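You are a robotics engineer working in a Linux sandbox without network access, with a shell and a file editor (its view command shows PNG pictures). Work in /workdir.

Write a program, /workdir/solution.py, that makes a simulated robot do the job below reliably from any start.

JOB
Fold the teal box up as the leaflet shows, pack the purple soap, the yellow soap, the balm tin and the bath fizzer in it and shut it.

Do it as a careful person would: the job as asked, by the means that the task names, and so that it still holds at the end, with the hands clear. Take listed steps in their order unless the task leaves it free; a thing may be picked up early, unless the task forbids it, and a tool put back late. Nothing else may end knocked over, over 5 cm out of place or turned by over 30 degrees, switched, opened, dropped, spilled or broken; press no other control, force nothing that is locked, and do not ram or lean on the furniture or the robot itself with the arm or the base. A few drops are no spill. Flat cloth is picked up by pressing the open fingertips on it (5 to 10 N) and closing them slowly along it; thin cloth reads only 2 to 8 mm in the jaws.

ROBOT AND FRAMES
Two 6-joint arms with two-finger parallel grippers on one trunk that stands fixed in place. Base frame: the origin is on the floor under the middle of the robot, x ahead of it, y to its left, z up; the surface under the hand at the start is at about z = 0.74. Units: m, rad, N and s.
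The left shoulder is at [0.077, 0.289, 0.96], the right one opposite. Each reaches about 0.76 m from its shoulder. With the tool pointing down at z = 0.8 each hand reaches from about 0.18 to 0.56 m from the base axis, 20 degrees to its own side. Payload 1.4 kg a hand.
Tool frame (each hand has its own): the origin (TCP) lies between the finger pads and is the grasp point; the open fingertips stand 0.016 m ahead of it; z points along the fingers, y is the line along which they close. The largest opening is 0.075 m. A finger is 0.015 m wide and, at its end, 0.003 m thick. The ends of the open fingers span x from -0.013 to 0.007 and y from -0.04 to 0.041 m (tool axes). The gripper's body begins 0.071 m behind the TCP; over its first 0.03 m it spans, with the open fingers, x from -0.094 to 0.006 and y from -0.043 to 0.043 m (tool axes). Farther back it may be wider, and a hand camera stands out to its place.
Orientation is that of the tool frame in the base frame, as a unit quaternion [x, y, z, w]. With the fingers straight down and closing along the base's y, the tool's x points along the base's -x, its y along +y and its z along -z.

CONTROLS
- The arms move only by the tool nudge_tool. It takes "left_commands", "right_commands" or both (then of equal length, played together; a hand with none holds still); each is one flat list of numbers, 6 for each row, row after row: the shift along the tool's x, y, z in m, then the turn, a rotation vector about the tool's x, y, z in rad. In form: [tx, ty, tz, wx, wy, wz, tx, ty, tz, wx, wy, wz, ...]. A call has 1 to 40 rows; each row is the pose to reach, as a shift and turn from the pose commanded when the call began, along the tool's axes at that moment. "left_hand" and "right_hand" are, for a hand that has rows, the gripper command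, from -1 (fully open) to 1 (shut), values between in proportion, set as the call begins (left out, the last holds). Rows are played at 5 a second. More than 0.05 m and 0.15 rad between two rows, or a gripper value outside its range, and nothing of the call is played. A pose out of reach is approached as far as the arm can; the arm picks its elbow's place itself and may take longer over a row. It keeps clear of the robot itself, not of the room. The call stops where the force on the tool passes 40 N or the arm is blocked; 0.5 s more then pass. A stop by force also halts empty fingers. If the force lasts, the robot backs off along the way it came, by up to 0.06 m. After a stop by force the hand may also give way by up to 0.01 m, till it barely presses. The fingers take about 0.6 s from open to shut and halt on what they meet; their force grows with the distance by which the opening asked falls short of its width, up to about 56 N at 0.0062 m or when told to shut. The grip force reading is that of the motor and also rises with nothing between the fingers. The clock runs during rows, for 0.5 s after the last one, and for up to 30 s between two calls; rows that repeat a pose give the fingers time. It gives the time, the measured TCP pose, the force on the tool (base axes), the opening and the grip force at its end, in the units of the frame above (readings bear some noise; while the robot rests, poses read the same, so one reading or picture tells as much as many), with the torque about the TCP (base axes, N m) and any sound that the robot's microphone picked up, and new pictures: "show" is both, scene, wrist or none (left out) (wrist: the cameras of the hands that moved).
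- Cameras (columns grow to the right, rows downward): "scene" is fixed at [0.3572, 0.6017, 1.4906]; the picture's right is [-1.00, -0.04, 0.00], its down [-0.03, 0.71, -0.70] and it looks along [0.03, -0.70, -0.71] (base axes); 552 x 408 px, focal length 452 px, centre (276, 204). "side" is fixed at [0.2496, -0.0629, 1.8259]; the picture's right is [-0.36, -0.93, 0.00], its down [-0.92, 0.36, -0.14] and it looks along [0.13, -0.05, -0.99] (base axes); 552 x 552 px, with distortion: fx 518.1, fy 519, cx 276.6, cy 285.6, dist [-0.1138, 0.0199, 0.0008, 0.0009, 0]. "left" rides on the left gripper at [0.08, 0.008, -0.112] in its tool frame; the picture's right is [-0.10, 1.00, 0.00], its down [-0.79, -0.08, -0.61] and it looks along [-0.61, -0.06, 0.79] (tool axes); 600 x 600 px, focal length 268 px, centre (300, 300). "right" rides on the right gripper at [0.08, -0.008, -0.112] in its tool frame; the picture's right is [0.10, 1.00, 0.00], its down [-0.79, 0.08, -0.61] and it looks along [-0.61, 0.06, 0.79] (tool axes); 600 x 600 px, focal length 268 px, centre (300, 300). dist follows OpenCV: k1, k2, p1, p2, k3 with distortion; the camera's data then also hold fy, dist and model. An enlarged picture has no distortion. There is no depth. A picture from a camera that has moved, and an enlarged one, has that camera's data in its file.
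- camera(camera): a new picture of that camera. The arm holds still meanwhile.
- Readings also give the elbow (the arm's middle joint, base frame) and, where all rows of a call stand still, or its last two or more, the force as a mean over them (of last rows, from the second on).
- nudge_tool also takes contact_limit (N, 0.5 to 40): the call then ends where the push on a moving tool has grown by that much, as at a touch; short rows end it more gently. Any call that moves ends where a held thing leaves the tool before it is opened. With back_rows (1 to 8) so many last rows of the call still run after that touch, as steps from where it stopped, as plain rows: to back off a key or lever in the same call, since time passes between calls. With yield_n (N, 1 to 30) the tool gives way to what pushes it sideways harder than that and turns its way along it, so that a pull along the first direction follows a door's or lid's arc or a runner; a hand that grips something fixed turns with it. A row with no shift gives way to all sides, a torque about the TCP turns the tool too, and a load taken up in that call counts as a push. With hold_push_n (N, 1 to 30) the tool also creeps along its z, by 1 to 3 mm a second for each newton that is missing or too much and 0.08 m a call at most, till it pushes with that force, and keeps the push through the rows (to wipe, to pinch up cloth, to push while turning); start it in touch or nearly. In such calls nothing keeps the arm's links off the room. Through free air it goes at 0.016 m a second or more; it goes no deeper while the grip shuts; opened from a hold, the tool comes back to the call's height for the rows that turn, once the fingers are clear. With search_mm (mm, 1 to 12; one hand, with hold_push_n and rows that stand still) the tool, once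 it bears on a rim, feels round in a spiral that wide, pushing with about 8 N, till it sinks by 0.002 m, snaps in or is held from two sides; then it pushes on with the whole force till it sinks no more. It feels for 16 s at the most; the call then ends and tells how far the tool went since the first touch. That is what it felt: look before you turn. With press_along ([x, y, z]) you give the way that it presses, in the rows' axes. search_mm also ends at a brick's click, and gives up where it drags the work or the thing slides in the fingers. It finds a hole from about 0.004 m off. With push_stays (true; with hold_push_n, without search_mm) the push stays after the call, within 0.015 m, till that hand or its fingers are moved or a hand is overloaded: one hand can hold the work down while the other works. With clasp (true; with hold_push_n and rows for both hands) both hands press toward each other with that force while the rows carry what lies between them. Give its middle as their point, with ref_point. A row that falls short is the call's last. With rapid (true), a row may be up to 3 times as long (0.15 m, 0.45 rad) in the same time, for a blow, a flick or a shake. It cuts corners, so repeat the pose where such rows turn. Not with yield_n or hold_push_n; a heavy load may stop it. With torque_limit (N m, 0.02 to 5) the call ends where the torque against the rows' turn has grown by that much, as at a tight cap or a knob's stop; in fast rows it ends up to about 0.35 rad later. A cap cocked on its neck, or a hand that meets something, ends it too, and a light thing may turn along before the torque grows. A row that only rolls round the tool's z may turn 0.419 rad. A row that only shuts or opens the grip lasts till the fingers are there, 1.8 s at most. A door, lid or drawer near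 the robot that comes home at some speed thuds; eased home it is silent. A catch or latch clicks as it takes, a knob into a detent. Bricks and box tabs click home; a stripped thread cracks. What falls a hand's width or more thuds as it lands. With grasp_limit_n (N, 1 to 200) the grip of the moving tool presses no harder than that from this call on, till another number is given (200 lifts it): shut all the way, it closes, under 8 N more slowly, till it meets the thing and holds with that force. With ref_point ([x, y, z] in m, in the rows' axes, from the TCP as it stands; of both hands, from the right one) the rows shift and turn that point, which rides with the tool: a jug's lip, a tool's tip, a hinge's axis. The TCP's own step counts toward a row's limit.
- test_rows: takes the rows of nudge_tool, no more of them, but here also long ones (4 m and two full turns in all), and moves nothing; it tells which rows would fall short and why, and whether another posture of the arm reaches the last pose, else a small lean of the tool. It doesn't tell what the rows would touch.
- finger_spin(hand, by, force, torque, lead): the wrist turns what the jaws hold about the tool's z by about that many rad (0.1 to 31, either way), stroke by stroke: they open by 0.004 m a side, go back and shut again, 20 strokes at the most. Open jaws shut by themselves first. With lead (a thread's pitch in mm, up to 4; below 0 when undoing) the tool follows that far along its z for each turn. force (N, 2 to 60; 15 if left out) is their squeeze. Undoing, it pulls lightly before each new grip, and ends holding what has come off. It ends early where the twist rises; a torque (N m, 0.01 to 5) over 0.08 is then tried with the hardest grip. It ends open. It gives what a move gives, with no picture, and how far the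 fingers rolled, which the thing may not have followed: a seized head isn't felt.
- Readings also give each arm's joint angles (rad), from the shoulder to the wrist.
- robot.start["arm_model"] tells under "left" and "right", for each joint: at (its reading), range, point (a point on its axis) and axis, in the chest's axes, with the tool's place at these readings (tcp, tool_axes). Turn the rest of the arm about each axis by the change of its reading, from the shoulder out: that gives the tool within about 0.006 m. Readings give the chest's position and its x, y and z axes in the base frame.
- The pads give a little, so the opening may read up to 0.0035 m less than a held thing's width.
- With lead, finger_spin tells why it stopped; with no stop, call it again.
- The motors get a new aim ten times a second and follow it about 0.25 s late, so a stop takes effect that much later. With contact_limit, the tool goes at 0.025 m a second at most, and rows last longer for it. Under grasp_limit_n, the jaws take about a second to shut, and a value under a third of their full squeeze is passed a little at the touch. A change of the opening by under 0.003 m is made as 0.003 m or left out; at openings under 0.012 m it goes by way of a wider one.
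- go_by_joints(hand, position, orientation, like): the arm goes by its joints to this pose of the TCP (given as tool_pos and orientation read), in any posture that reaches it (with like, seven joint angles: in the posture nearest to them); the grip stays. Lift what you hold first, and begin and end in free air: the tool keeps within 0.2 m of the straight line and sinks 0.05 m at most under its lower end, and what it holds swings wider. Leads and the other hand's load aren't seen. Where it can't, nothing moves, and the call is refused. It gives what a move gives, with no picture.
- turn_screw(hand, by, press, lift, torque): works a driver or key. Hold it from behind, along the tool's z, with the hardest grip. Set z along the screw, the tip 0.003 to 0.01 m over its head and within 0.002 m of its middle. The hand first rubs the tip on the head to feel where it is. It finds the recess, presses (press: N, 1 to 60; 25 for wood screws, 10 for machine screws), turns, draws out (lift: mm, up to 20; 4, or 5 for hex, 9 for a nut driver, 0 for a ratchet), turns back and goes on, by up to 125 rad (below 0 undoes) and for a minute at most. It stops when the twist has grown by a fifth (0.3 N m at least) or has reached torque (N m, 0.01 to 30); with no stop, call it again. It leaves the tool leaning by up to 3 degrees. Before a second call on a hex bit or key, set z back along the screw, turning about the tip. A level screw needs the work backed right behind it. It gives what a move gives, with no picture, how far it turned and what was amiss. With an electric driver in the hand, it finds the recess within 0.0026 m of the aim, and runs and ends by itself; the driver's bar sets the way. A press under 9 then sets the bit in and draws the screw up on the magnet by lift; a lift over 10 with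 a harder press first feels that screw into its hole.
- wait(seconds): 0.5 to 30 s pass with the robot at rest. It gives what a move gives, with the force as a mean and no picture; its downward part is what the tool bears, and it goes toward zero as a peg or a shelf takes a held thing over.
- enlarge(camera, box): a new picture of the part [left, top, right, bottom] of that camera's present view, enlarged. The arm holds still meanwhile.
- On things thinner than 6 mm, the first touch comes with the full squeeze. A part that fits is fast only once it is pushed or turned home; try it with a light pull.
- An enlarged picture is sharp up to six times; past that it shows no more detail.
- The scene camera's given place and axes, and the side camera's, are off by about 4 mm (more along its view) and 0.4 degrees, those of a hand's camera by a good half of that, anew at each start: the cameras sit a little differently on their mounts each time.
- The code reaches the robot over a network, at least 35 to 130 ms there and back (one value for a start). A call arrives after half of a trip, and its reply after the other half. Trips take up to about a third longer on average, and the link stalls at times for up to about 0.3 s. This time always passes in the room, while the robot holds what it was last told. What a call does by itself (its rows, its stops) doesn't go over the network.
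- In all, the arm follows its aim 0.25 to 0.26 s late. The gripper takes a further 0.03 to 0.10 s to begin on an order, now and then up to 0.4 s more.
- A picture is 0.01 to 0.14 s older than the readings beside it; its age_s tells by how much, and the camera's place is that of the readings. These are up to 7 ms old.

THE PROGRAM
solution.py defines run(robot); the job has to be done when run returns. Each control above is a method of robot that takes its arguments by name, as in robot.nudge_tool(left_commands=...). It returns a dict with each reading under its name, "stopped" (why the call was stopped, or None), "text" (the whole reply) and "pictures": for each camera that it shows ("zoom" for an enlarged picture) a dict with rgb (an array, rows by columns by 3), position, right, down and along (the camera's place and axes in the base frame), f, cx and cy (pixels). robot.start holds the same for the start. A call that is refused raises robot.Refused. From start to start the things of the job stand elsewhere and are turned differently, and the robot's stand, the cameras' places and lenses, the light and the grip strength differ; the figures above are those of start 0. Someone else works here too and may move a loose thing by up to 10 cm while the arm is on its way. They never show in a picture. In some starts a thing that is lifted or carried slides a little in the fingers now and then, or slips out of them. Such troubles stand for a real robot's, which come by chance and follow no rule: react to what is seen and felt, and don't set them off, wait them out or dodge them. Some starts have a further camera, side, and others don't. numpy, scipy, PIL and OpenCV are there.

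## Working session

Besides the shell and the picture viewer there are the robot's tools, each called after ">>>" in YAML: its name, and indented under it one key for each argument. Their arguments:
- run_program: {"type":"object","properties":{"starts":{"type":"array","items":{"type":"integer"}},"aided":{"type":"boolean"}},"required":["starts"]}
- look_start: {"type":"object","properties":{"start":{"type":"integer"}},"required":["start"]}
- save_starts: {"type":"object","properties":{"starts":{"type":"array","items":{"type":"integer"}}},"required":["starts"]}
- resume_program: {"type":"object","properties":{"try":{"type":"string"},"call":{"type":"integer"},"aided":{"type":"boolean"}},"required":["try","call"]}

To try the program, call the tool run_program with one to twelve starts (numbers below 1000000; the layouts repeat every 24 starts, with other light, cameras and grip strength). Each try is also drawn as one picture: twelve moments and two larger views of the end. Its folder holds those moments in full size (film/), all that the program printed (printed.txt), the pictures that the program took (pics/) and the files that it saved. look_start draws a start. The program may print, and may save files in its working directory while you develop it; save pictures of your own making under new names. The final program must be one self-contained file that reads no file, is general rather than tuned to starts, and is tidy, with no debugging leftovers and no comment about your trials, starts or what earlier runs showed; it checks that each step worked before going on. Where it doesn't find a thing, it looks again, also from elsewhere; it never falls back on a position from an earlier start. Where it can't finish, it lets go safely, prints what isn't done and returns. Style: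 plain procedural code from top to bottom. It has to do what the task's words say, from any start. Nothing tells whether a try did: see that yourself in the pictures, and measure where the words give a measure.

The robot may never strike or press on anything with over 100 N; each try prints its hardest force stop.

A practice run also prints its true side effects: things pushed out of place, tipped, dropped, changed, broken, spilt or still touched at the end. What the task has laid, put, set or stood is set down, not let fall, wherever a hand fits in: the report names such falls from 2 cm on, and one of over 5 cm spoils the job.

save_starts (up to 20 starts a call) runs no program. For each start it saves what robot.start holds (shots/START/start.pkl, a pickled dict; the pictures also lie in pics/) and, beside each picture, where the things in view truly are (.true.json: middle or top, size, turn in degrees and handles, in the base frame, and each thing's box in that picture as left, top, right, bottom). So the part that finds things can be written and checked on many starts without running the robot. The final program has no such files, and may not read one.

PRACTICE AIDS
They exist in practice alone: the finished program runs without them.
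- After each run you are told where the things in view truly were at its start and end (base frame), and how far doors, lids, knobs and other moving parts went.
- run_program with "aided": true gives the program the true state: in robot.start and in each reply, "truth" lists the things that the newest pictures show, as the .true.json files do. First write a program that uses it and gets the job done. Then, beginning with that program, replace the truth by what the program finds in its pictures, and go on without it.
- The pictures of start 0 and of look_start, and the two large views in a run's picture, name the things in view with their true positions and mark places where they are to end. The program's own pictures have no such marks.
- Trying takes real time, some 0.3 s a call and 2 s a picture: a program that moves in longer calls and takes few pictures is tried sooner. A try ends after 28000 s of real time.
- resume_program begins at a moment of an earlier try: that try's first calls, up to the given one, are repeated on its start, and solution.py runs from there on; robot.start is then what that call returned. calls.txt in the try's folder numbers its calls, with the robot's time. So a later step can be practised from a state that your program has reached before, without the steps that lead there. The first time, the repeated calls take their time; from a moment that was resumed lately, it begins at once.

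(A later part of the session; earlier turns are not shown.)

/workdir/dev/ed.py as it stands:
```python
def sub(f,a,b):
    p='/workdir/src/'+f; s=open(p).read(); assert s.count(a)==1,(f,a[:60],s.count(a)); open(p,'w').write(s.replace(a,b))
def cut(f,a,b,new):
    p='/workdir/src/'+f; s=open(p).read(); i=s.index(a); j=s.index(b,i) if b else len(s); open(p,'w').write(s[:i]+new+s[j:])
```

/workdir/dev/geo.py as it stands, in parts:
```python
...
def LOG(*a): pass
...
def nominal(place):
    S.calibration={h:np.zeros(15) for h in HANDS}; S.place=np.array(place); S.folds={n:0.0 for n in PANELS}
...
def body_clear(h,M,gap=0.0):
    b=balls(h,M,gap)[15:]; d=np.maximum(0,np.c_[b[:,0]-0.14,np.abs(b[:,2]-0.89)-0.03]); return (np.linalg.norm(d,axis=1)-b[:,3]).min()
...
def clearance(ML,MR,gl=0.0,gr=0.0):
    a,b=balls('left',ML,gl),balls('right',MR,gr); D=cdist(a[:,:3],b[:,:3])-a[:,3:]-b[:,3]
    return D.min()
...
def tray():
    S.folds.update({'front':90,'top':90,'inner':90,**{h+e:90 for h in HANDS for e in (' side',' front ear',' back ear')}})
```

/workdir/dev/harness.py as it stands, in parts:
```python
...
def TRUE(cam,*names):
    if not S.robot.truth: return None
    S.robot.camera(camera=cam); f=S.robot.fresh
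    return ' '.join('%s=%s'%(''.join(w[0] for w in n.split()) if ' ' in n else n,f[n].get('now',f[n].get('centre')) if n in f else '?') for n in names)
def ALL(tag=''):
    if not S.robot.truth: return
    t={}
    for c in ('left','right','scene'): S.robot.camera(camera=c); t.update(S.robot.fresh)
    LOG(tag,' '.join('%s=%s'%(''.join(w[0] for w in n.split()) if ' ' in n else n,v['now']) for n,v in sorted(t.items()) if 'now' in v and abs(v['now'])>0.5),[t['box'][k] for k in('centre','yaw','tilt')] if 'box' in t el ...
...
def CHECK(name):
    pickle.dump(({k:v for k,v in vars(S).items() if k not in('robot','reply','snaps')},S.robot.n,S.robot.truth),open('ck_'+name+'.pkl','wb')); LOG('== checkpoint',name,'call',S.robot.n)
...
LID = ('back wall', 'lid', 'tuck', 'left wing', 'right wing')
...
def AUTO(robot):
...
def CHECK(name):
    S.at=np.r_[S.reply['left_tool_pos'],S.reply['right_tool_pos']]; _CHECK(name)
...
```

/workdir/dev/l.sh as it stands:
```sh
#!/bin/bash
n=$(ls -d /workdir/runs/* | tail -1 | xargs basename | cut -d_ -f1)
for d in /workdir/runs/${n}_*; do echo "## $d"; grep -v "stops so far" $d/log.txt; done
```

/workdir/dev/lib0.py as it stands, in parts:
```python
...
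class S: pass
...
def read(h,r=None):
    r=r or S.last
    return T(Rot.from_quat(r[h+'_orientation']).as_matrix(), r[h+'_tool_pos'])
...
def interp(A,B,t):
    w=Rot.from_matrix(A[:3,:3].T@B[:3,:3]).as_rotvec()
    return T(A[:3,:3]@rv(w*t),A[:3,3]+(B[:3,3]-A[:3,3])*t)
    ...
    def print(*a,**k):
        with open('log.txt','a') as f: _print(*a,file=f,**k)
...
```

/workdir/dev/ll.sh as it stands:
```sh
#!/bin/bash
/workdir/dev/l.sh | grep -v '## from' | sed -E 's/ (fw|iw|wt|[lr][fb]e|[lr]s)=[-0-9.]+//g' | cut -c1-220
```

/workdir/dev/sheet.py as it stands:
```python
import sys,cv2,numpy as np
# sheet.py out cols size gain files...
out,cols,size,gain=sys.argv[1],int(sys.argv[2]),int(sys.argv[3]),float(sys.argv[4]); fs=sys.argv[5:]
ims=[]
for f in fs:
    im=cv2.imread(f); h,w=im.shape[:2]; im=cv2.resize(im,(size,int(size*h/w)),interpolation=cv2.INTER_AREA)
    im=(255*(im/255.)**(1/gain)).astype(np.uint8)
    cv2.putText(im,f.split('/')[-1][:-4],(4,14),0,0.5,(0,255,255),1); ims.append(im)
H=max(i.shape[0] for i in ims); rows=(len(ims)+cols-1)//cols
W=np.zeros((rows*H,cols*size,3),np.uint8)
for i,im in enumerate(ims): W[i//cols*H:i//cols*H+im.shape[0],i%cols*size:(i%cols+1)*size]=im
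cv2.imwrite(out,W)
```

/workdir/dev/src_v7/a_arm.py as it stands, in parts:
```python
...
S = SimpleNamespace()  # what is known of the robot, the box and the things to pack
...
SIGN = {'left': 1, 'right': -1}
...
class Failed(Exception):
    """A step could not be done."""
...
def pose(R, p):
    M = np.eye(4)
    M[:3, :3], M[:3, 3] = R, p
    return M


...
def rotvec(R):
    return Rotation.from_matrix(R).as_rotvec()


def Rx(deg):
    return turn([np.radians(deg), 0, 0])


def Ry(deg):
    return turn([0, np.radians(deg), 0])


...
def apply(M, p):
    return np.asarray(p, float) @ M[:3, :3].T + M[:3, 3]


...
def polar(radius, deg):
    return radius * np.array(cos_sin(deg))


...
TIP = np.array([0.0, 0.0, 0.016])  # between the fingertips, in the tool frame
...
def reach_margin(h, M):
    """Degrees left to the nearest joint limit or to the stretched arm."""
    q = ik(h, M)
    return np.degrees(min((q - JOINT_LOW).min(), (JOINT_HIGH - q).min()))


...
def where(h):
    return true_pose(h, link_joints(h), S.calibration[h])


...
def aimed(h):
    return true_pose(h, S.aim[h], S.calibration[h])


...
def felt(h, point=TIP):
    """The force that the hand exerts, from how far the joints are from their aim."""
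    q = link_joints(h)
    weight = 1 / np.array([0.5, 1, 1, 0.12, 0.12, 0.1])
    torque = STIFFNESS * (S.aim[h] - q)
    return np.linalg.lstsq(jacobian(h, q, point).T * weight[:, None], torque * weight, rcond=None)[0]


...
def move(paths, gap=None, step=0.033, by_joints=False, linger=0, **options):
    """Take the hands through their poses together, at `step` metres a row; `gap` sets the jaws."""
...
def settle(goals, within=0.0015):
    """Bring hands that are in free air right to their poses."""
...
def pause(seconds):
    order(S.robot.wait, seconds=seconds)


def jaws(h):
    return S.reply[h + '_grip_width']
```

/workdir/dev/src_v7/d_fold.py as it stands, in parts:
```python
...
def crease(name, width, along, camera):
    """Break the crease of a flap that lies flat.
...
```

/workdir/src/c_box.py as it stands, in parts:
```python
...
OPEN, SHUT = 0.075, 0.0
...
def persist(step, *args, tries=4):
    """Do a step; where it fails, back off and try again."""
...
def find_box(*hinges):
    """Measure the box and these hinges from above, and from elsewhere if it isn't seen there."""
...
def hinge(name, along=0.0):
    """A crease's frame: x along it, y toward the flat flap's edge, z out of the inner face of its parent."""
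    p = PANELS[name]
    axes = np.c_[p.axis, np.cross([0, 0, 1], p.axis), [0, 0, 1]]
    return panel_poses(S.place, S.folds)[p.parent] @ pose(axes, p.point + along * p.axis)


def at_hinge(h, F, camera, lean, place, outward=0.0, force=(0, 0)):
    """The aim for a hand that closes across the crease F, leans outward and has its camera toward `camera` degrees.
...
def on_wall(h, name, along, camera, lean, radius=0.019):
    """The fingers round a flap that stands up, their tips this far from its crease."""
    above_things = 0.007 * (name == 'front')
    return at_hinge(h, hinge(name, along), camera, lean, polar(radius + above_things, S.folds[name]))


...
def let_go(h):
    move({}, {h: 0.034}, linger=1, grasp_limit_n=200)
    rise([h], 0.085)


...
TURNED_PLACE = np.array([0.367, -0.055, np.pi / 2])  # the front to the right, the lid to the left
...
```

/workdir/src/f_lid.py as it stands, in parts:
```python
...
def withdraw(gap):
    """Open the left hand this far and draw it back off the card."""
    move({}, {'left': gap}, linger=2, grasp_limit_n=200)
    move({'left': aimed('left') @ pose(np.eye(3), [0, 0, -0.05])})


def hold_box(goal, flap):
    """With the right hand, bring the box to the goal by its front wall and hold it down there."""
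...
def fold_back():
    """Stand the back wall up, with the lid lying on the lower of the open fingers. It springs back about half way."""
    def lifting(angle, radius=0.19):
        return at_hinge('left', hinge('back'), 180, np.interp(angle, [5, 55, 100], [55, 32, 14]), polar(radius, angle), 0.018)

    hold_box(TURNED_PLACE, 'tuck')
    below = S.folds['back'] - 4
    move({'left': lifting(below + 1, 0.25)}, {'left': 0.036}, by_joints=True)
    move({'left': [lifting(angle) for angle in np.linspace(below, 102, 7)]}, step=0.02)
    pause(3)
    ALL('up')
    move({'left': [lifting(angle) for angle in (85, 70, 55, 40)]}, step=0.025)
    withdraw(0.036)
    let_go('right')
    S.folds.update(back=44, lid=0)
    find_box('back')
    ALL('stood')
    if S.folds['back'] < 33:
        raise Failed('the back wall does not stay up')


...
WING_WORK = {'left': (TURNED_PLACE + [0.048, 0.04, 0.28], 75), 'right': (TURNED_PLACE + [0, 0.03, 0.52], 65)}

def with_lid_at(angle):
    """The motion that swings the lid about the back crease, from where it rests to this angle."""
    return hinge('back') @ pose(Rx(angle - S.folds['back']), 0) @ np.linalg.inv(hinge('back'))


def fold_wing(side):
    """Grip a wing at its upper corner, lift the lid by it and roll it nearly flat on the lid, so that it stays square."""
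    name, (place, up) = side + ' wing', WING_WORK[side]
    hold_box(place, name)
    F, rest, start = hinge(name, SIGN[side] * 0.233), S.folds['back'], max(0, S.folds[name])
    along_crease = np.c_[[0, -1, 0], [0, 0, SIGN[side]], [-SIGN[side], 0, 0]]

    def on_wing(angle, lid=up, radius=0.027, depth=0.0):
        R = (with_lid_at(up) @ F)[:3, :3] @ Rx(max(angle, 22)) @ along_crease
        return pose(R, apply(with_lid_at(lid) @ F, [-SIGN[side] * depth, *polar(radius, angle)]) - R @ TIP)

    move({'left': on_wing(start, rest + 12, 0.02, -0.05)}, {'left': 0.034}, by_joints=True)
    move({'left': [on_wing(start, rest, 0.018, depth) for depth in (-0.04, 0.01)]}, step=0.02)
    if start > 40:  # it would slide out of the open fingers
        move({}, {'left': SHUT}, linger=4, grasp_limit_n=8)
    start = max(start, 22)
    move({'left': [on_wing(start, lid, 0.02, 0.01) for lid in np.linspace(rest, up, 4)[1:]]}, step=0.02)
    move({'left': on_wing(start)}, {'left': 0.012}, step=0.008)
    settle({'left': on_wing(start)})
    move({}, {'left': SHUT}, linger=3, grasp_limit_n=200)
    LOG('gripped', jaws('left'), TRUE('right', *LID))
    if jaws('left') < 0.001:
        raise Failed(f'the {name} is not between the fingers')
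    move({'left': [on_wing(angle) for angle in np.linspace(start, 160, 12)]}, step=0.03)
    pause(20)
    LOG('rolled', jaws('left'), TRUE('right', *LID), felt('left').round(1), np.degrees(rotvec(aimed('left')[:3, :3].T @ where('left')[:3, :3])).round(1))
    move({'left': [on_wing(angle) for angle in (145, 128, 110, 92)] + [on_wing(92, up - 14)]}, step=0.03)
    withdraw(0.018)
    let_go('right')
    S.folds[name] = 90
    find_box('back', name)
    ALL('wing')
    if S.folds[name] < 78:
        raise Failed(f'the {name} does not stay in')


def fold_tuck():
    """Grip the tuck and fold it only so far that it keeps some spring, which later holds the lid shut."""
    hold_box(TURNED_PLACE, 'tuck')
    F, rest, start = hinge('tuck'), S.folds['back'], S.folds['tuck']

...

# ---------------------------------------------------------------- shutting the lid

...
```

```bash
cd /workdir && grep -n "checkpoint\|'left wing': 108" runs/173_start187/log.txt | cut -c1-100; awk '$2>776 && $2<779' runs/173_start187/calls.txt;  awk '$2>838 && $2<841' runs/173_start187/calls.txt
```

```text
18:121 == checkpoint cleared call 88
23:158 == checkpoint placed call 127
32:196 == checkpoint crease_side call 160
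46:253 == checkpoint fold_side call 200
53:354 == checkpoint fold_ears call 244
61:409 == checkpoint crease_front call 273
69:444 == checkpoint crease_top call 298
85:515 == checkpoint lock_front call 357
110:616 == checkpoint packed call 441
132:711 == checkpoint back call 524
139:778 found [ 0.4181 -0.0198  1.8517] {'back': 39, 'left wing': 108}
149:840 == checkpoint wings call 598
157:877 == checkpoint flaps call 630
556 777.6 s nudge_tool
557 777.7 s camera
558 777.8 s camera
559 778.0 s camera
560 778.1 s camera
561 778.1 s camera
593 840.3 s nudge_tool
594 840.3 s camera
595 840.4 s camera
596 840.7 s camera
597 840.7 s camera
598 840.8 s camera
```

```bash
cd /workdir && ls runs/173_start187/pics | grep "^55[0-9].*png\|^59[3-9].*png" | tr '\n' ' '; python3 dev/sheet.py /tmp/s.png 4 400 1.6 runs/173_start187/pics/{558_left,559_right,595_left,596_right}.png; sed -n '/^def upmost/,/^def pose_stack/p' src/b_see.py
```

```text
550_right.png 551_left.png 552_right.png 553_scene.png 557_left.png 558_right.png 559_scene.png 593_right.png 597_right.png def upmost(name):
    """The greatest angle at which a flap can stay; seen edge-on, it may seem to lean farther in."""
    return 82 if name.endswith('side') else 108


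def pose_stack(state, hinges):[ WARN:0@0.007] global loadsave.cpp:275 findDecoder imread_('runs/173_start187/pics/558_left.png'): can't open/read file: check file path/integrity
Traceback (most recent call last):
  File "/workdir/dev/sheet.py", line 6, in <module>
    im=cv2.imread(f); h,w=im.shape[:2]; im=cv2.resize(im,(size,int(size*h/w)),interpolation=cv2.INTER_AREA)
                          ^^^^^^^^
AttributeError: 'NoneType' object has no attribute 'shape'
```

View /tmp/s.png

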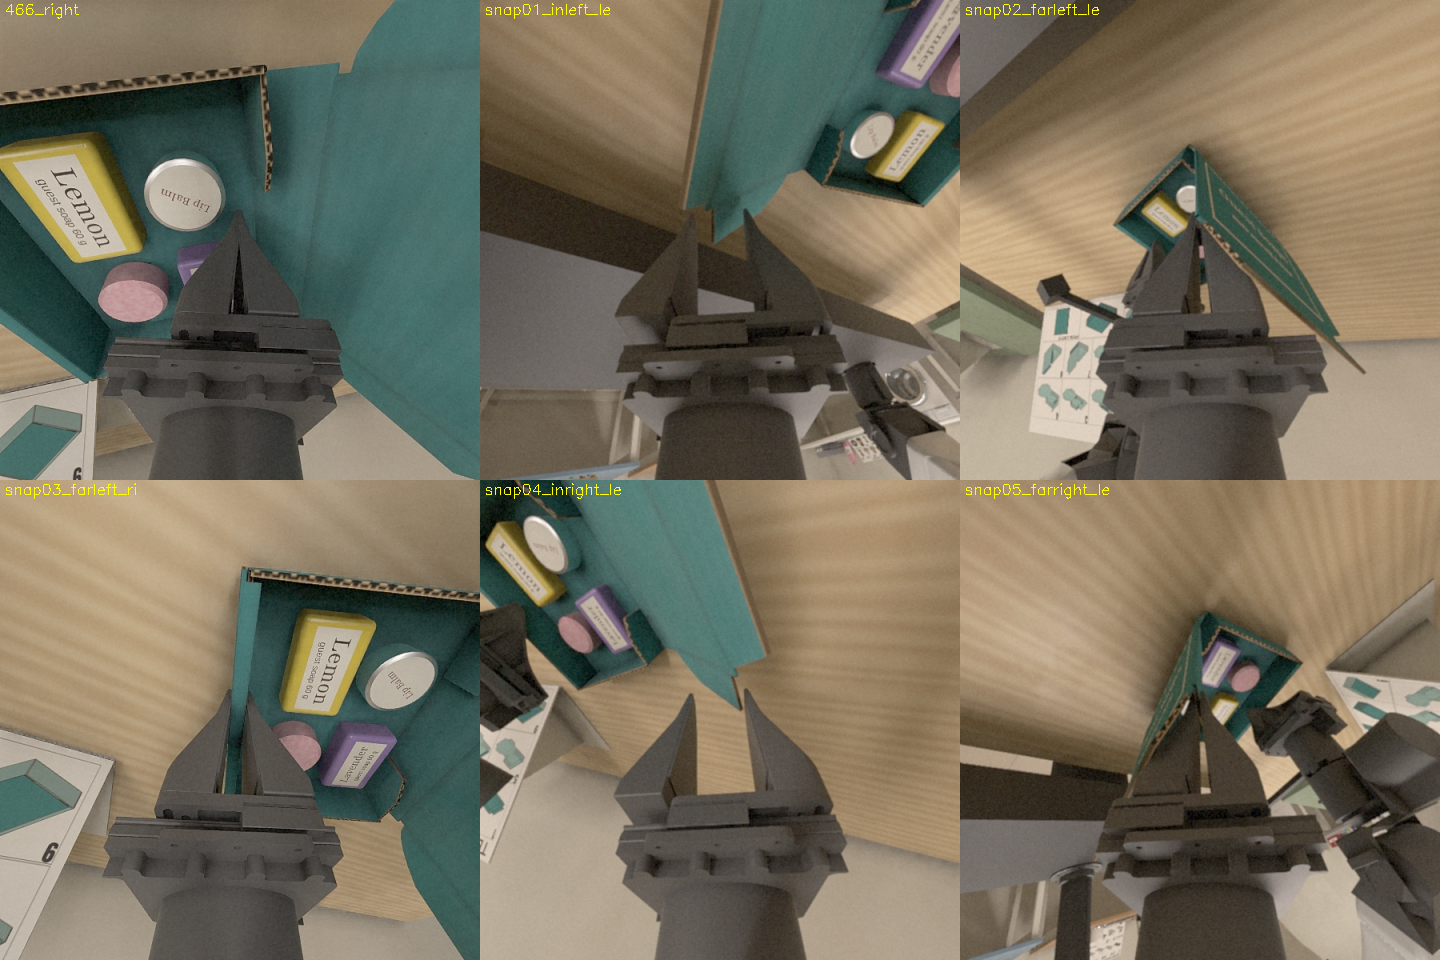

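```bash
cd /workdir && cat dev/pic2call.py; ls runs/173_start187/pics | grep "png" | sed 's/.png//' | awk -F_ '$1>=560 && $1<660' | tr '\n' ' '
```

```text
import sys,glob
run,a,b=sys.argv[1],int(sys.argv[2]),int(sys.argv[3])
pics=sorted(int(f.split('/')[-1].split('_')[0]) for f in glob.glob(f'/workdir/runs/{run}/pics/*.png')); pics=[p for p in pics if p>0]
calls=[l.split() for l in open(f'/workdir/runs/{run}/calls.txt')]
cams=[c for c in calls if c[3] in('camera','enlarge')]
m=dict(zip(pics,cams)); i,j=int(m[a][0]),int(m[b][0])
print(len(pics),len(cams),' '.join('%s:%.1f%s'%(c[0],float(c[1])-float(p[1]),'' if c[3]=='nudge_tool' else c[3][:3]) for p,c in zip(calls[i-2:j],calls[i-1:j])))
566_left 567_right 568_left 569_right 570_scene 572_left 573_right 581_left 582_right 583_left 584_right 585_scene 593_right 597_right 604_left 605_right 606_left 607_right 608_scene 610_left 611_right 619_left 620_right 621_left 622_right 623_scene 631_right 634_right 642_left 643_right 644_left 645_right 646_scene 648_left 649_right 657_left 658_right 659_left 
```

```bash
cd /workdir && python3 dev/sheet.py /tmp/s.png 4 400 1.6 runs/173_start187/pics/{604_left,605_right,642_left,643_right}.png
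```

```text
(no output)
```

View /tmp/s.png

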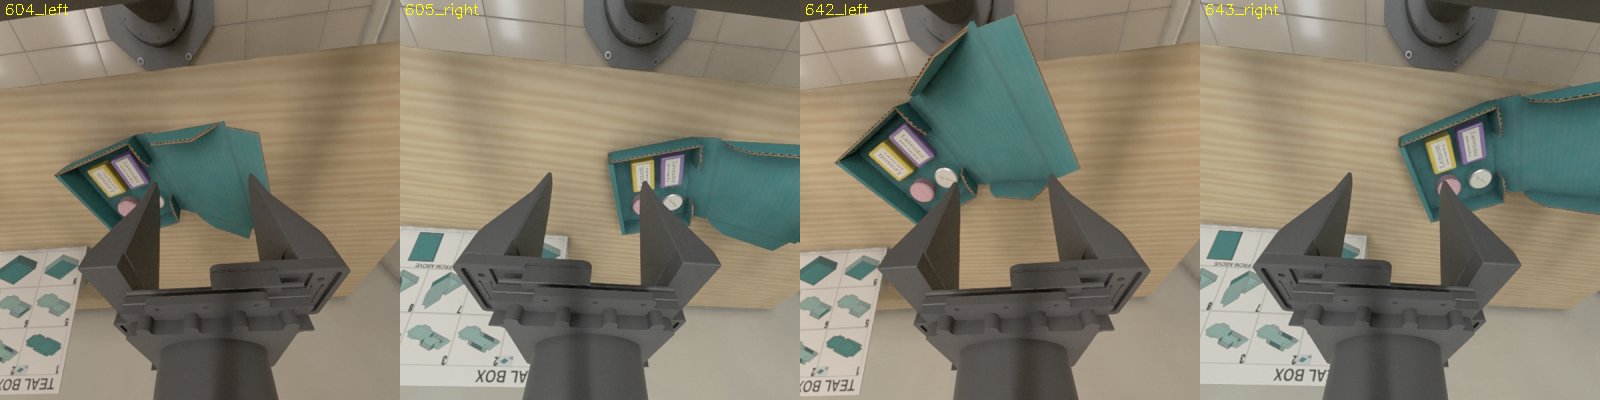

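```bash
cd /workdir && sed -n 1,135p src/d_fold.py; grep -B4 "STOP" runs/173_start180/log.txt runs/173_start186/log.txt -h | cut -c1-150
```

```text
# ---------------------------------------------------------------- folding a flap

def crease(name, width, along, camera):
    """Break the crease of a flap that lies flat.

    One fingertip holds the card down inside the crease. The other is squeezed on the flap's edge and rolls it up,
    briskly, because it creeps off so thin an edge."""
    def astride(gap, roll, height=0.0, force=(0, 0), share=0.0):
        span = gap + 0.004
        place = [width - 0.068, HALF + height] + share * polar(span, roll)
        return at_hinge(h, hinge(name, along), camera, -roll, place, (share - 0.5) * span, force)

    h = 'left'
    move({'right': aside('right'), h: pose(Rz(camera - 180) @ DOWN, (0.36, 0.14, 0.91))}, by_joints=True)
    move({h: astride(OPEN, -2, 0.06)}, by_joints=True)
    look(h)
    move({h: astride(OPEN, -2, 0.008)}, step=0.02)
    settle({h: astride(OPEN, -2, 0.008)})
    move({h: [astride(OPEN, -2, 0, (0, -n), 0.5) for n in (0, 8, 22)]}, step=0.01, linger=1)
    move({h: astride(0.066, -2, 0, (0, -22), 0.5)}, {h: 0.035}, linger=4, grasp_limit_n=16)
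    LOG('squeezed', name, jaws(h), S.reply[h + '_finger_force'], in_hinge(h, hinge(name, along), jaws(h) / 2))
    move({h: [astride(jaws(h) - 0.005 * t, 620 * width * t - 2, 0, (-7, -25)) for t in (0.25, 0.5, 0.75, 1)]}, step=0.047)
    LOG('rolled', jaws(h), S.reply[h + '_finger_force'], TRUE(h, name))
    move({h: astride(0.064, 10, 0, (0, -8))}, step=0.014)
    move({h: astride(0.07, 2, 0.002)}, {h: OPEN}, step=0.012, grasp_limit_n=200)
    move({h: astride(OPEN, -2, 0.06)})
    LOG('creased', TRUE(h, name))
    S.folds[name] = 15


def fold_over(h, name, width, along, camera, hold, far, seconds):
    """Take a creased flap up by its edge, fold it to `far` degrees and keep it there; it springs back to over half."""
    g, F, gap, start = OTHER[h], hinge(name, along), 0.026, S.folds[name]
    edge, top = polar(width, start)
    past, height = polar(0.68 * width, min(110, far - 10))
    level, flex = np.clip(top - 0.014, 0, height), -0.003

    def finger(y, z, force=(0, 0)):
        return at_hinge(h, F, camera, 14, (y, z), gap / 2, force)

    def fingertip():
        return in_hinge(h, F, gap / 2)

    def on_edge(angle):
        """The fingertip rises with the edge, so that their friction helps it along and doesn't jam it."""
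        y, z = polar(width, angle)
        return finger(y - 0.004, min(z - top + level, height), (-6, np.interp(angle, [15, 35, 55, 75], [0, 2, 2, 1])))

    move({h: finger(edge + 0.011, 0.06), g: pin(g, hold, 0.07)}, {h: gap, g: SHUT}, by_joints=True)
    move({h: [finger(edge + 0.011, level + 0.012), finger(edge + 0.01, level)], g: [pin(g, hold, 0.012), pin(g, hold)]},
         step=0.018)
    move({h: finger(edge + 0.009, level, (0, 0 if level else -1.5)), g: pin(g, hold, 0, 26)}, step=0.012, linger=1)
    if not level:
        move({h: finger(edge - 0.002, 0, (-4, -1.5))}, step=0.01, linger=1)
        LOG('at edge', name, fingertip() - [edge, level], felt(h).round(1), TRUE(h, name))
        flex = np.clip(fingertip()[0] - edge, -0.009, 0.003)
    F = shifted(F, flex * F[:3, 1])
    if start < 50:
        move({h: [on_edge(angle) for angle in np.linspace(start, 75, 7)]}, step=0.006)
        LOG('lifted', fingertip(), felt(h).round(1), TRUE(h, name))
        if not -0.8 * width < fingertip()[0] < 0.45 * width:
            raise Failed(f'the {name} does not come up')
    for force in np.arange(5 if start < 50 else 2, 10.5):  # in small steps, lest the soft arm leap over the flap
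        move({h: finger(max(past, min(0, fingertip()[0] - 0.004)), height, (-force, 0))}, step=0.012)
        LOG('pushed', force, fingertip(), felt(h).round(1), TRUE(h, name))
        if fingertip()[0] < (past + 0.001 if force < 6 else -0.001):
            break
    if not -0.8 * width < fingertip()[0] < 0:
        raise Failed(f'the {name} does not go over')
    y, z = fingertip()
    radius, force = min(np.hypot(y, z), 0.71 * width), max(4.5, -0.9 * felt(h) @ F[:3, 1])
    move({h: [finger(*polar(radius, a), polar(force, a + 90)) for a in np.linspace(np.degrees(np.arctan2(z, y)), far, 5)[1:]]},
         step=0.01)
    LOG('far', TRUE(h, name), fingertip(), felt(h).round(1))
    pause(seconds)
    S.folds[name] = 0.57 * far
    clear = polar(width, S.folds[name])[0] + 0.014
    move({h: [finger(*polar(radius, a)) for a in np.linspace(far, S.folds[name], 4)[1:]] + [finger(clear, height), finger(clear, 0.06)],
          g: [pin(g, hold, 0, 26)] * 3 + [pin(g, hold), pin(g, hold, 0.05)]}, step=0.02)
    seen = locate(take_views(), [name])
    LOG('set', name, seen, S.folds[name], S.place, TRUE(h, name))
    if not seen:
        find_box(name)


# ---------------------------------------------------------------- the sides and their ears

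def on_base(h):
    """Where a hand holds the base down, out of the other hand's way."""
    return own_side(h, spot(0, 0.058, Rx(-22) @ DOWN))


def crease_side(h):
    name = h + ' side'
    place_box(FLAT_PLACE, 0.02, name)
    if S.folds[name] < 10:
        crease(name, 0.043, -0.02 if h == 'left' else 0.03, 180)


def fold_side(h):
    name = h + ' side'
    place_box(FLAT_PLACE, 0.035, name)
    if S.folds[name] < 7:
        crease_side(h)
        find_box(name)
    fold_over(h, name, 0.043, 0, 180, on_base(OTHER[h]), 142, 8)
    if S.folds[name] < 68:
        raise Failed(f'the {name} does not stay up')


def ear_pose(h, end, angle, force=0.0, clear=0.0, height=0.0):
    """The shut fingertips low against the outer face of an ear at this angle; `end` is -1 in front and 1 behind.

    They rise as the ear turns, so that their friction lifts it and doesn't jam it on the card beneath."""
    c, s = cos_sin(angle)
    out, inward = np.array([end * c, -s, 0]), np.array([-end * s, -c, 0])
    place = [end * 0.0733, 0.0925, np.interp(angle, [12, 70, 115], [0.007, 0.014, 0.02]) + height] + 0.037 * out - (HALF + 0.005 + clear) * inward
    roll = np.interp(angle, [0, 60], [-122, -135]) if end < 0 else np.interp(angle, [0, 125], [-50, 20])
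    tilt = np.interp(angle, [0, 90], [16, 0]) if end > 0 else np.interp(angle, [40, 110], [-12, 0])  # off the leaflet and the trunk
    R = Ry(-tilt) @ Rx(-np.interp(angle, [30, 110], [28, 14])) @ Rz(roll) @ DOWN
    B, lift = box_frame(), np.interp(angle, [0, 25, 85, 115], [0, 2, 2, 0]) * (force > 0)
    return pressing(h, B @ own_side(h, pose(R, place - R @ TIP)), B[:3, :3] @ (force * inward * [1, SIGN[h], 1] + [0, 0, lift]))


def fold_ears(h):
    """Push a side's ears in, far enough for them to stay across the box."""
    g, ears = OTHER[h], {1: h + ' back ear', -1: h + ' front ear'}
    place_box(FLAT_PLACE, 0.025, h + ' side', *ears.values())
    hold = on_base(g)
    move({g: pin(g, hold, 0.07)}, {g: SHUT, h: SHUT}, by_joints=True)
    move({g: [pin(g, hold, 0.015), pin(g, hold), pin(g, hold, 0, 15)]}, step=0.015)
    for end in [end for end, name in ears.items() if S.folds[name] < 72]:
        move({h: ear_pose(h, end, 0, 0, 0.02, 0.06)}, by_joints=True)
160 found [0.3825 0.0796 0.0095] {}
181 calibrated [0.3819 0.0804 0.0086] 1.0 161.5
181 == checkpoint placed call 165
186 found [0.3829 0.0796 0.0095] {'left side': 0}
192 !!STOP 175 stopped in row 4 (left hand): the force on the tool passed its limit at 40 N (the readings are from after the stop); the commanded pose
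--
156 creased ls=13.3
158 found [0.3722 0.0702 0.0509] {'right side': 0}
168 squeezed right side 0.067 14.7 [ 0.0442 -0.0025]
169 rolled 0.062 9.4 rs=43.7
169 !!STOP 140 stopped in row 4 (left hand): the force on the tool passed its limit at 40 N (the readings are from after the stop); the commanded pose
```

```bash
cd /workdir && python3 - <<'EOF'
exec(open('dev/ed.py').read())
sub('f_lid.py',"np.interp(angle, [5, 55, 100], [55, 32, 14]), polar(radius, angle), 0.018)","np.interp(angle, [5, 55], [55, 30]), polar(radius, angle), 0.018)")
sub('f_lid.py',"np.linspace(below, 102, 7)","np.linspace(below, 94, 7)")
sub('f_lid.py',"(85, 70, 55, 40)]}, step=0.025)","(80, 66, 52, 38)]}, step=0.025)")
cut('f_lid.py','def with_lid_at','def fold_wing','''def swung_by(angle):
    """The motion that swings the lid up about the back crease."""
    return hinge('back') @ pose(Rx(angle), 0) @ np.linalg.inv(hinge('back'))


''')
cut('f_lid.py','def fold_wing','# ---------------------------------------------------------------- shutting','''def fold_wing(side):
    """Grip a wing at its upper corner, lift the lid by it and roll it nearly flat on the lid, so that it stays square."""
    name, (place, slope) = side + ' wing', WING_WORK[side]
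    hold_box(place, name)
    F, up, start = hinge(name, SIGN[side] * 0.233), slope - S.folds['back'], np.clip(S.folds[name], 0, 85)
    along_crease = np.c_[[0, -1, 0], [0, 0, SIGN[side]], [-SIGN[side], 0, 0]]

    def on_wing(angle, lifted=up, radius=0.027, depth=0.0):
        R = (swung_by(up) @ F)[:3, :3] @ Rx(max(angle, 22)) @ along_crease
        return pose(R, apply(swung_by(lifted) @ F, [-SIGN[side] * depth, *polar(radius, angle)]) - R @ TIP)

    move({'left': on_wing(start, 12, depth=-0.05)}, {'left': 0.034}, by_joints=True)
    if start < 40:  # the wing lies on the lower of the open fingers
        move({'left': [on_wing(start, 0, 0.018, depth) for depth in (-0.04, 0.01)]}, step=0.02)
        start = max(start, 22)
        move({'left': [on_wing(start, lifted, 0.02, 0.01) for lifted in np.linspace(0, up, 4)[1:]]}, step=0.02)
        move({'left': on_wing(start)}, {'left': 0.012}, step=0.008)
        settle({'left': on_wing(start)})
    else:
        move({'left': [on_wing(start, 0, depth=depth) for depth in (-0.04, 0)]}, step=0.02)
        move({}, {'left': SHUT}, linger=4, grasp_limit_n=8)
        move({'left': [on_wing(start, lifted) for lifted in np.linspace(0, up, 4)[1:]]}, step=0.02)
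    pinch(name)
    move({'left': [on_wing(angle) for angle in np.linspace(start, 160, 12)]}, step=0.03)
    pause(20)
    LOG('rolled', jaws('left'), TRUE('right', *LID), felt('left').round(1), np.degrees(rotvec(aimed('left')[:3, :3].T @ where('left')[:3, :3])).round(1))
    move({'left': [on_wing(angle) for angle in (145, 128, 110, 92)] + [swung_by(-14) @ on_wing(92)]}, step=0.03)
    LOG('lowered', jaws('left'), TRUE('right', *LID), felt('left').round(1), np.degrees(rotvec(aimed('left')[:3, :3].T @ where('left')[:3, :3])).round(1))
    release(name, 90, 0.018)
    if S.folds[name] < 74:
        raise Failed(f'the {name} does not stay in')


def fold_tuck():
    """Grip the tuck and fold it only so far that it keeps some spring, which later holds the lid shut."""
    hold_box(TURNED_PLACE, 'tuck')
    F, down, start = hinge('tuck'), 27 - S.folds['back'], S.folds['tuck']

    def on_tuck(angle, lifted=0.0, radius=0.013):
        M = at_hinge('left', swung_by(lifted) @ F, 180, 90 - angle, polar(radius, angle))
        return M @ pose(Ry(-15), TIP - Ry(-15) @ TIP)

    move({'left': on_tuck(start, radius=0.06)}, {'left': 0.04}, by_joints=True)
    move({'left': on_tuck(start)}, step=0.02)
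    pinch('tuck')
    move({'left': [on_tuck(*angles) for angles in np.linspace((start, 0), (104, down), 7)]}, step=0.03)
    pause(3)
    LOG('bent', jaws('left'), TRUE('right', *LID), felt('left').round(1), np.degrees(rotvec(aimed('left')[:3, :3].T @ where('left')[:3, :3])).round(1))
    move({'left': [on_tuck(*angles) for angles in np.linspace((104, down), (52, -4), 4)]}, step=0.03)
    release('tuck', 52, 0.034)
    if S.folds['tuck'] < 35:
        raise Failed('the tuck does not stay in')


''')
sub('f_lid.py','def fold_wing','''def pinch(name):
    move({}, {'left': SHUT}, linger=3, grasp_limit_n=200)
    LOG('gripped', jaws('left'), TRUE('right', *LID))
    if jaws('left') < 0.001:
        raise Failed(f'the {name} is not between the fingers')


def release(name, expected, gap):
    """Take both hands off and measure the flap, which should stay at about the expected angle."""
    S.folds[name] = expected
    withdraw(gap)
    let_go('right')
    find_box('back', name)
    ALL('released')


def fold_wing''')
EOF
cat > dev/w7.py <<'EOF'
exec(open('/workdir/dev/geo.py').read())
for side,(place,slope) in WING_WORK.items():
    nominal(place); tray(); S.folds.update(back=42); up=slope-42
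    F=hinge(side+' wing',SIGN[side]*0.233); along_crease = np.c_[[0, -1, 0], [0, 0, SIGN[side]], [-SIGN[side], 0, 0]]
    MR=on_wall('right', 'front', 0.03, 180, -2)
    def on_wing(angle, lifted=up, radius=0.027, depth=0.0):
        R = (swung_by(up) @ F)[:3, :3] @ Rx(max(angle, 22)) @ along_crease
        return pose(R, apply(swung_by(lifted) @ F, [-SIGN[side] * depth, *polar(radius, angle)]) - R @ TIP)
    f=lambda M:(int(reach_margin('left',M)),round(1000*clearance(M,MR)),round(1000*body_clear('left',M)))
    print(side,'hover',[f(on_wing(a,12,depth=-0.05)) for a in (0,50,85)],'in',[f(on_wing(a,0,0.018,depth=-0.04)) for a in (0,50,85)])
    M=swung_by(-14)@on_wing(92); print(f(M),f(M@pose(np.eye(3),[0,0,-0.05])))
nominal(TURNED_PLACE); tray(); S.folds.update(back=42); F=hinge('tuck'); MR=on_wall('right', 'front', 0.03, 180, -2)
for lid in (30,27,24):
  for t in (-15,-25):
    M = at_hinge('left', swung_by(lid-42) @ F, 180, 90 - 104, polar(0.013, 104)); M=M @ pose(Ry(t), TIP - Ry(t) @ TIP); print(lid,t,f(M))
M=at_hinge('left', hinge('back'), 180, 30, polar(0.19, 94), 0.018); print(f(M))
EOF
python3 dev/w7.py
```

```text
left hover [(20, 195, 63), (33, 163, 100), (32, 135, 127)] in [(13, 204, 37), (39, 176, 70), (39, 157, 96)]
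(49, 116, 106) (42, 142, 123)
right hover [(41, 228, 134), (39, 180, 138), (40, 147, 153)] in [(49, 242, 97), (47, 205, 99), (47, 180, 120)]
(42, 155, 136) (45, 185, 129)
30 -15 (18, 25, 92)
30 -25 (31, 39, 75)
27 -15 (23, 37, 92)
27 -25 (36, 50, 75)
24 -15 (28, 49, 92)
24 -25 (42, 61, 75)
(33, 67, 179)
```

```bash
cd /workdir && sed -i 's/pose(Ry(-15), TIP - Ry(-15) @ TIP)/pose(Ry(-21), TIP - Ry(-21) @ TIP)/' src/f_lid.py && grep "checkpoint packed" runs/173_*/log.txt | sed -E 's/.*start([0-9]+).*call /\1:/' | tr '\n' ' '; dev/m.sh <<'EOF'
def main(robot):
    AUTO(robot)
    for step in (lift_edge, crease_back):
        persist(step, tries=2)
    persist(fold_back, tries=1)
    persist(fold_back, tries=1)
    CHECK('back')
    for side in ('left','left','right','right'):
        persist(fold_wing, side, tries=1)
    persist(fold_tuck, tries=1)
    persist(fold_tuck, tries=1)
    CHECK('flaps')
    persist(shut_box, tries=1)
EOF
```

```text
179:434 180:524 181:631 182:487 183:526 184:449 185:443 186:423 187:441 188:487 189:441 190:523 
```

>>> resume_program:
  try: "173_start189"
  call: 441
  aided: true

```text
start 189: the program ran to its end; ended at 1134 s after 398 calls; force stops 0; side effects: none; picture: runs/174_start189/film.png
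truly, at the start (base frame, m): teal box middle [0.323, 0.097, 0.741], turned -52.0 degrees; purple soap middle [0.249, 0.316, 0.751], turned 91.0 degrees; teal box inside top [0.325, 0.098, 0.743], turned -52.0 degrees; yellow soap middle [0.478, -0.157, 0.751], turned -135.0 degrees; balm tin middle [0.454, 0.442, 0.75], turned -12.0 degrees; bath fizzer middle [0.372, -0.169, 0.752], turned -153.0 degrees; teal box wall top middle [0.226, 0.021, 0.741], turned to -0.0 degrees (shut 90.0, open 0.0); teal box front wall middle [0.246, 0.036, 0.741], turned to -0.0 degrees (shut 90.0, open 0.0); teal box right front ear middle [0.314, -0.054, 0.741], turned to -0.0 degrees (shut 90.0, open 0.0); teal box inner wall middle [0.207, 0.006, 0.741], turned to 0.0 degrees (shut 90.0, open 0.0); teal box right side middle [0.393, 0.008, 0.741], turned to 0.0 degrees (shut 90.0, open 0.0); teal box left front ear middle [0.175, 0.124, 0.741], turned to -0.0 degrees (shut 90.0, open 0.0); teal box left back ear middle [0.33, 0.246, 0.741], turned to 0.0 degrees (shut 90.0, open 0.0); teal box left side middle [0.253, 0.186, 0.741], turned to 0.0 degrees (shut 90.0, open 0.0); teal box left lid wing middle [0.412, 0.298, 0.741], turned to 0.0 degrees (shut 90.0, open 0.0); teal box back wall middle [0.4, 0.158, 0.741], turned to -0.0 degrees (shut 90.0, open 0.0)
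truly, at the end (base frame, m): teal box middle [0.365, -0.071, 0.741], turned 0.0 degrees; purple soap middle [0.326, -0.028, 0.754], turned -3.0 degrees; teal box inside top [0.365, -0.07, 0.743], turned 0.0 degrees; yellow soap middle [0.325, -0.083, 0.754], turned 179.0 degrees; bath fizzer middle [0.401, -0.086, 0.755], turned -160.0 degrees; teal box wall top middle [0.365, -0.145, 0.785], turned to 82.1 degrees (shut 90.0, open 0.0); teal box left front ear middle [0.3, -0.145, 0.763], turned to 89.5 degrees (shut 90.0, open 0.0); teal box lid middle [0.365, -0.064, 0.784], turned to 93.5 degrees (shut 90.0, open 0.0); teal box lid flap middle [0.365, -0.137, 0.766], turned to 86.0 degrees (shut 90.0, open 0.0); teal box left lid wing middle [0.278, -0.067, 0.767], turned to 90.6 degrees (shut 90.0, open 0.0); teal box inner wall middle [0.365, -0.141, 0.764], turned to 96.9 degrees (shut 90.0, open 0.0); teal box front wall middle [0.365, -0.148, 0.763], turned to 89.4 degrees (shut 90.0, open 0.0); teal box left side middle [0.273, -0.071, 0.763], turned to 89.2 degrees (shut 90.0, open 0.0); teal box right front ear middle [0.43, -0.145, 0.763], turned to 89.5 degrees (shut 90.0, open 0.0); teal box left back ear middle [0.298, 0.002, 0.763], turned to 89.3 degrees (shut 90.0, open 0.0); teal box back wall middle [0.365, 0.006, 0.763], turned to 87.1 degrees (shut 90.0, open 0.0)
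truly, parts that move: teal box wall top turns from 90 (shut) to 0 (open) degrees: -0 at the start, -0 to 99.2 on the way, 82.1 at the end; teal box front wall turns from 90 (shut) to 0 (open) degrees: -0 at the start, -0 to 91.4 on the way, 89.4 at the end; teal box right front ear turns from 90 (shut) to 0 (open) degrees: -0 at the start, -2.8 to 150.1 on the way, 89.5 at the end; teal box inner wall turns from 90 (shut) to 0 (open) degrees: 0 at the start, 0 to 109.2 on the way, 96.9 at the end; teal box right side turns from 90 (shut) to 0 (open) degrees: 0 at the start, 0 to 135.7 on the way, 89.2 at the end; teal box left front ear turns from 90 (shut) to 0 (open) degrees: -0 at the start, -5.2 to 144.7 on the way, 89.5 at the end; teal box left back ear turns from 90 (shut) to 0 (open) degrees: 0 at the start, -5.2 to 147 on the way, 89.3 at the end; teal box left side turns from 90 (shut) to 0 (open) degrees: 0 at the start, 0 to 136.9 on the way, 89.2 at the end
```

```bash
cd /workdir && dev/ll.sh | grep -v "gripped 0.009\| held \[" | sed -E 's/\[\[.*//; s/found \[[^]]*\]//' | tail -n +8 | head -70
```

```text
636 under [0.1996 0.0093] [ 0.7 -0.7  0.6]
638 gripped 0.002
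642 lifted 0.002 bw=49.2 lid=8.3 tuck=4.7 lw=0.3 rw=0.1 [-0.4  3.5  6.8]
655  {'back': 20}
655 back tuck=18.1 
657  {'back': 20, 'tuck': 19}
668 held bw=19.4 tuck=18.1 
679 up lid=10.4 tuck=18.1 
688  {'back': 38}
688 stood tuck=18.1 
689  {'back': 39, 'tuck': 19}
700 held bw=37.6 tuck=18.1 
709 up lid=7.3 tuck=18.1 
718  {'back': 42}
718 stood tuck=18.1 
718 == checkpoint back call 545
720  {'back': 42, 'left wing': 0}
731 held bw=40.9 tuck=18.1 
745 gripped 0.002 bw=? lid=2.6 tuck=18.1 lw=22.0 rw=?
773 rolled 0.003 bw=? lid=3.4 tuck=-18.1 lw=150.1 rw=? [ 0.8 -0.3  1.7] [0.2 1.4 6.2]
777 lowered 0.002 bw=? lid=2.7 tuck=-2.9 lw=92.6 rw=? [ 0.6 -0.4  0.3] [ 0.7  1.2 -0.2]
785  {'back': 39, 'left wing': 108}
785 released bw=40.2 lw=89.8 tuck=-2.9 
787  {'back': 39, 'left wing': 108}
798 held bw=40.0 tuck=-2.9 
809 gripped 0.002 bw=? lid=2.4 tuck=-2.9 lw=85.4 rw=?
835 rolled 0.003 bw=? lid=2.8 tuck=-16.9 lw=151.7 rw=? [ 1.9 -0.1  0.6] [0.4 3.  3.9]
840 lowered 0.002 bw=? lid=0.5 tuck=-2.9 lw=91.6 rw=? [ 0.6 -1.6 -0.2] [ 0.3  2.2 -0.5]
848  {'back': 39, 'left wing': 108}
848 released bw=40.3 lw=90.8 tuck=-2.9 
849  {'back': 38, 'right wing': 5}
860 held bw=40.2 tuck=-2.9 
870 gripped 0.002 bw=? lid=0.1 tuck=-2.8 lw=? rw=20.7
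898 rolled 0.003 bw=? lid=3.8 tuck=-19.5 lw=? rw=153.7 [-0.3  0.   0.7] [-0.4  0.  -3.4]
903 lowered 0.002 bw=? lid=1.3 tuck=-2.9 lw=? rw=92.2 [-0.7  0.5  1.4] [-0.2  0.2  0.2]
911  {'back': 39, 'right wing': 84}
911 released bw=41.4 lw=90.8 rw=92.1 tuck=-2.9 
912  {'back': 38, 'right wing': 83}
923 held bw=41.1 tuck=-2.9 
934 gripped 0.002 bw=? lid=0.4 tuck=-2.9 lw=? rw=82.3
960 rolled 0.004 bw=? lid=1.3 tuck=-13.6 lw=? rw=147.6 [-2.1 -2.2  1.8] [-0.1  3.  -6.1]
965 lowered 0.002 bw=? lid=-2.4 tuck=-2.9 lw=? rw=91.2 [ 0.4 -1.8  1.1] [-0.1  2.6 -0.5]
973  {'back': 37, 'right wing': 83}
973 released bw=41.2 lw=90.8 lid=-1.8 rw=91.2 tuck=-2.9 
974  {'back': 38, 'tuck': 6}
987 held bw=40.1 tuck=-2.9 
992 gripped 0.002 bw=? lid=-1.2 tuck=6.0 lw=90.8 rw=91.2
1000 bent 0.002 bw=? lid=-0.2 tuck=103.4 lw=90.8 rw=91.2 [ 0.5  0.9 -0.1] [ 1.   0.  -0.2]
1009  {'back': 32, 'tuck': 53}
1009 released lw=90.8 lid=-0.6 rw=91.2 tuck=52.3 
1011  {'back': 32, 'tuck': 58}
1021 held bw=34.4 tuck=52.3 
1026 gripped 0.002 bw=? lid=-0.9 tuck=57.8 lw=90.8 rw=91.2
1033 bent 0.002 bw=? lid=-0.9 tuck=103.1 lw=90.7 rw=91.2 [ 0.3  0.6 -0.1] [ 0.7 -0.  -0.1]
1042  {'back': 29, 'tuck': 52}
1042 released lw=90.7 lid=-1.0 rw=91.2 tuck=51.1 
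1042 == checkpoint flaps call 759
1044 state [40465, 32961, 18253, 12995, 8182, 11081]
1046  {'back': 28, 'lid': 2}
1046 lid lw=90.7 lid=-1.0 rw=91.2 tuck=51.1 
1047  {'back': 28, 'lid': 2}
1066 raised [ 0.3658 -0.0684  1.5713] 57.705 bw=90.6 lid=56.8 tuck=51.1 lw=90.7 rw=91.2 [-0.0432  0.0702] [ 0.3 -0.8 -2.5]
1073 taken bw=90.6 lid=64.0 tuck=60.8 [-0.0062  0.0935] [-0.1  0.7 -0.7]
1079 (25, 52) bw=86.8 lid=68.9 tuck=66.0 [-0.0093  0.0886] [-0.7  1.  -0.5]
1080 (25, 66) bw=86.8 lid=70.1 tuck=79.7 [-0.0115  0.0828] [-0.8  2.1 -0.2]
1081 (23, 80) bw=86.8 lid=71.5 tuck=93.7 [-0.0155  0.0768] [-0.8  2.9  0.5]
1082 (20, 88) bw=86.8 lid=73.7 tuck=97.3 [-0.0173  0.0708] [-0.7  3.7  0. ]
1084 (17, 92) bw=86.8 lid=76.6 tuck=99.5 [-0.017   0.0636] [-0.6  4.1  0.2]
1085 (14, 94) bw=86.8 lid=79.4 tuck=100.7 [-0.0164  0.0567] [-0.2  4.5  0.5]
1090 handed bw=86.8 lid=86.3 tuck=90.5 [-0.0115  0.0519] [-0.1 -0.6 -1.1]
```

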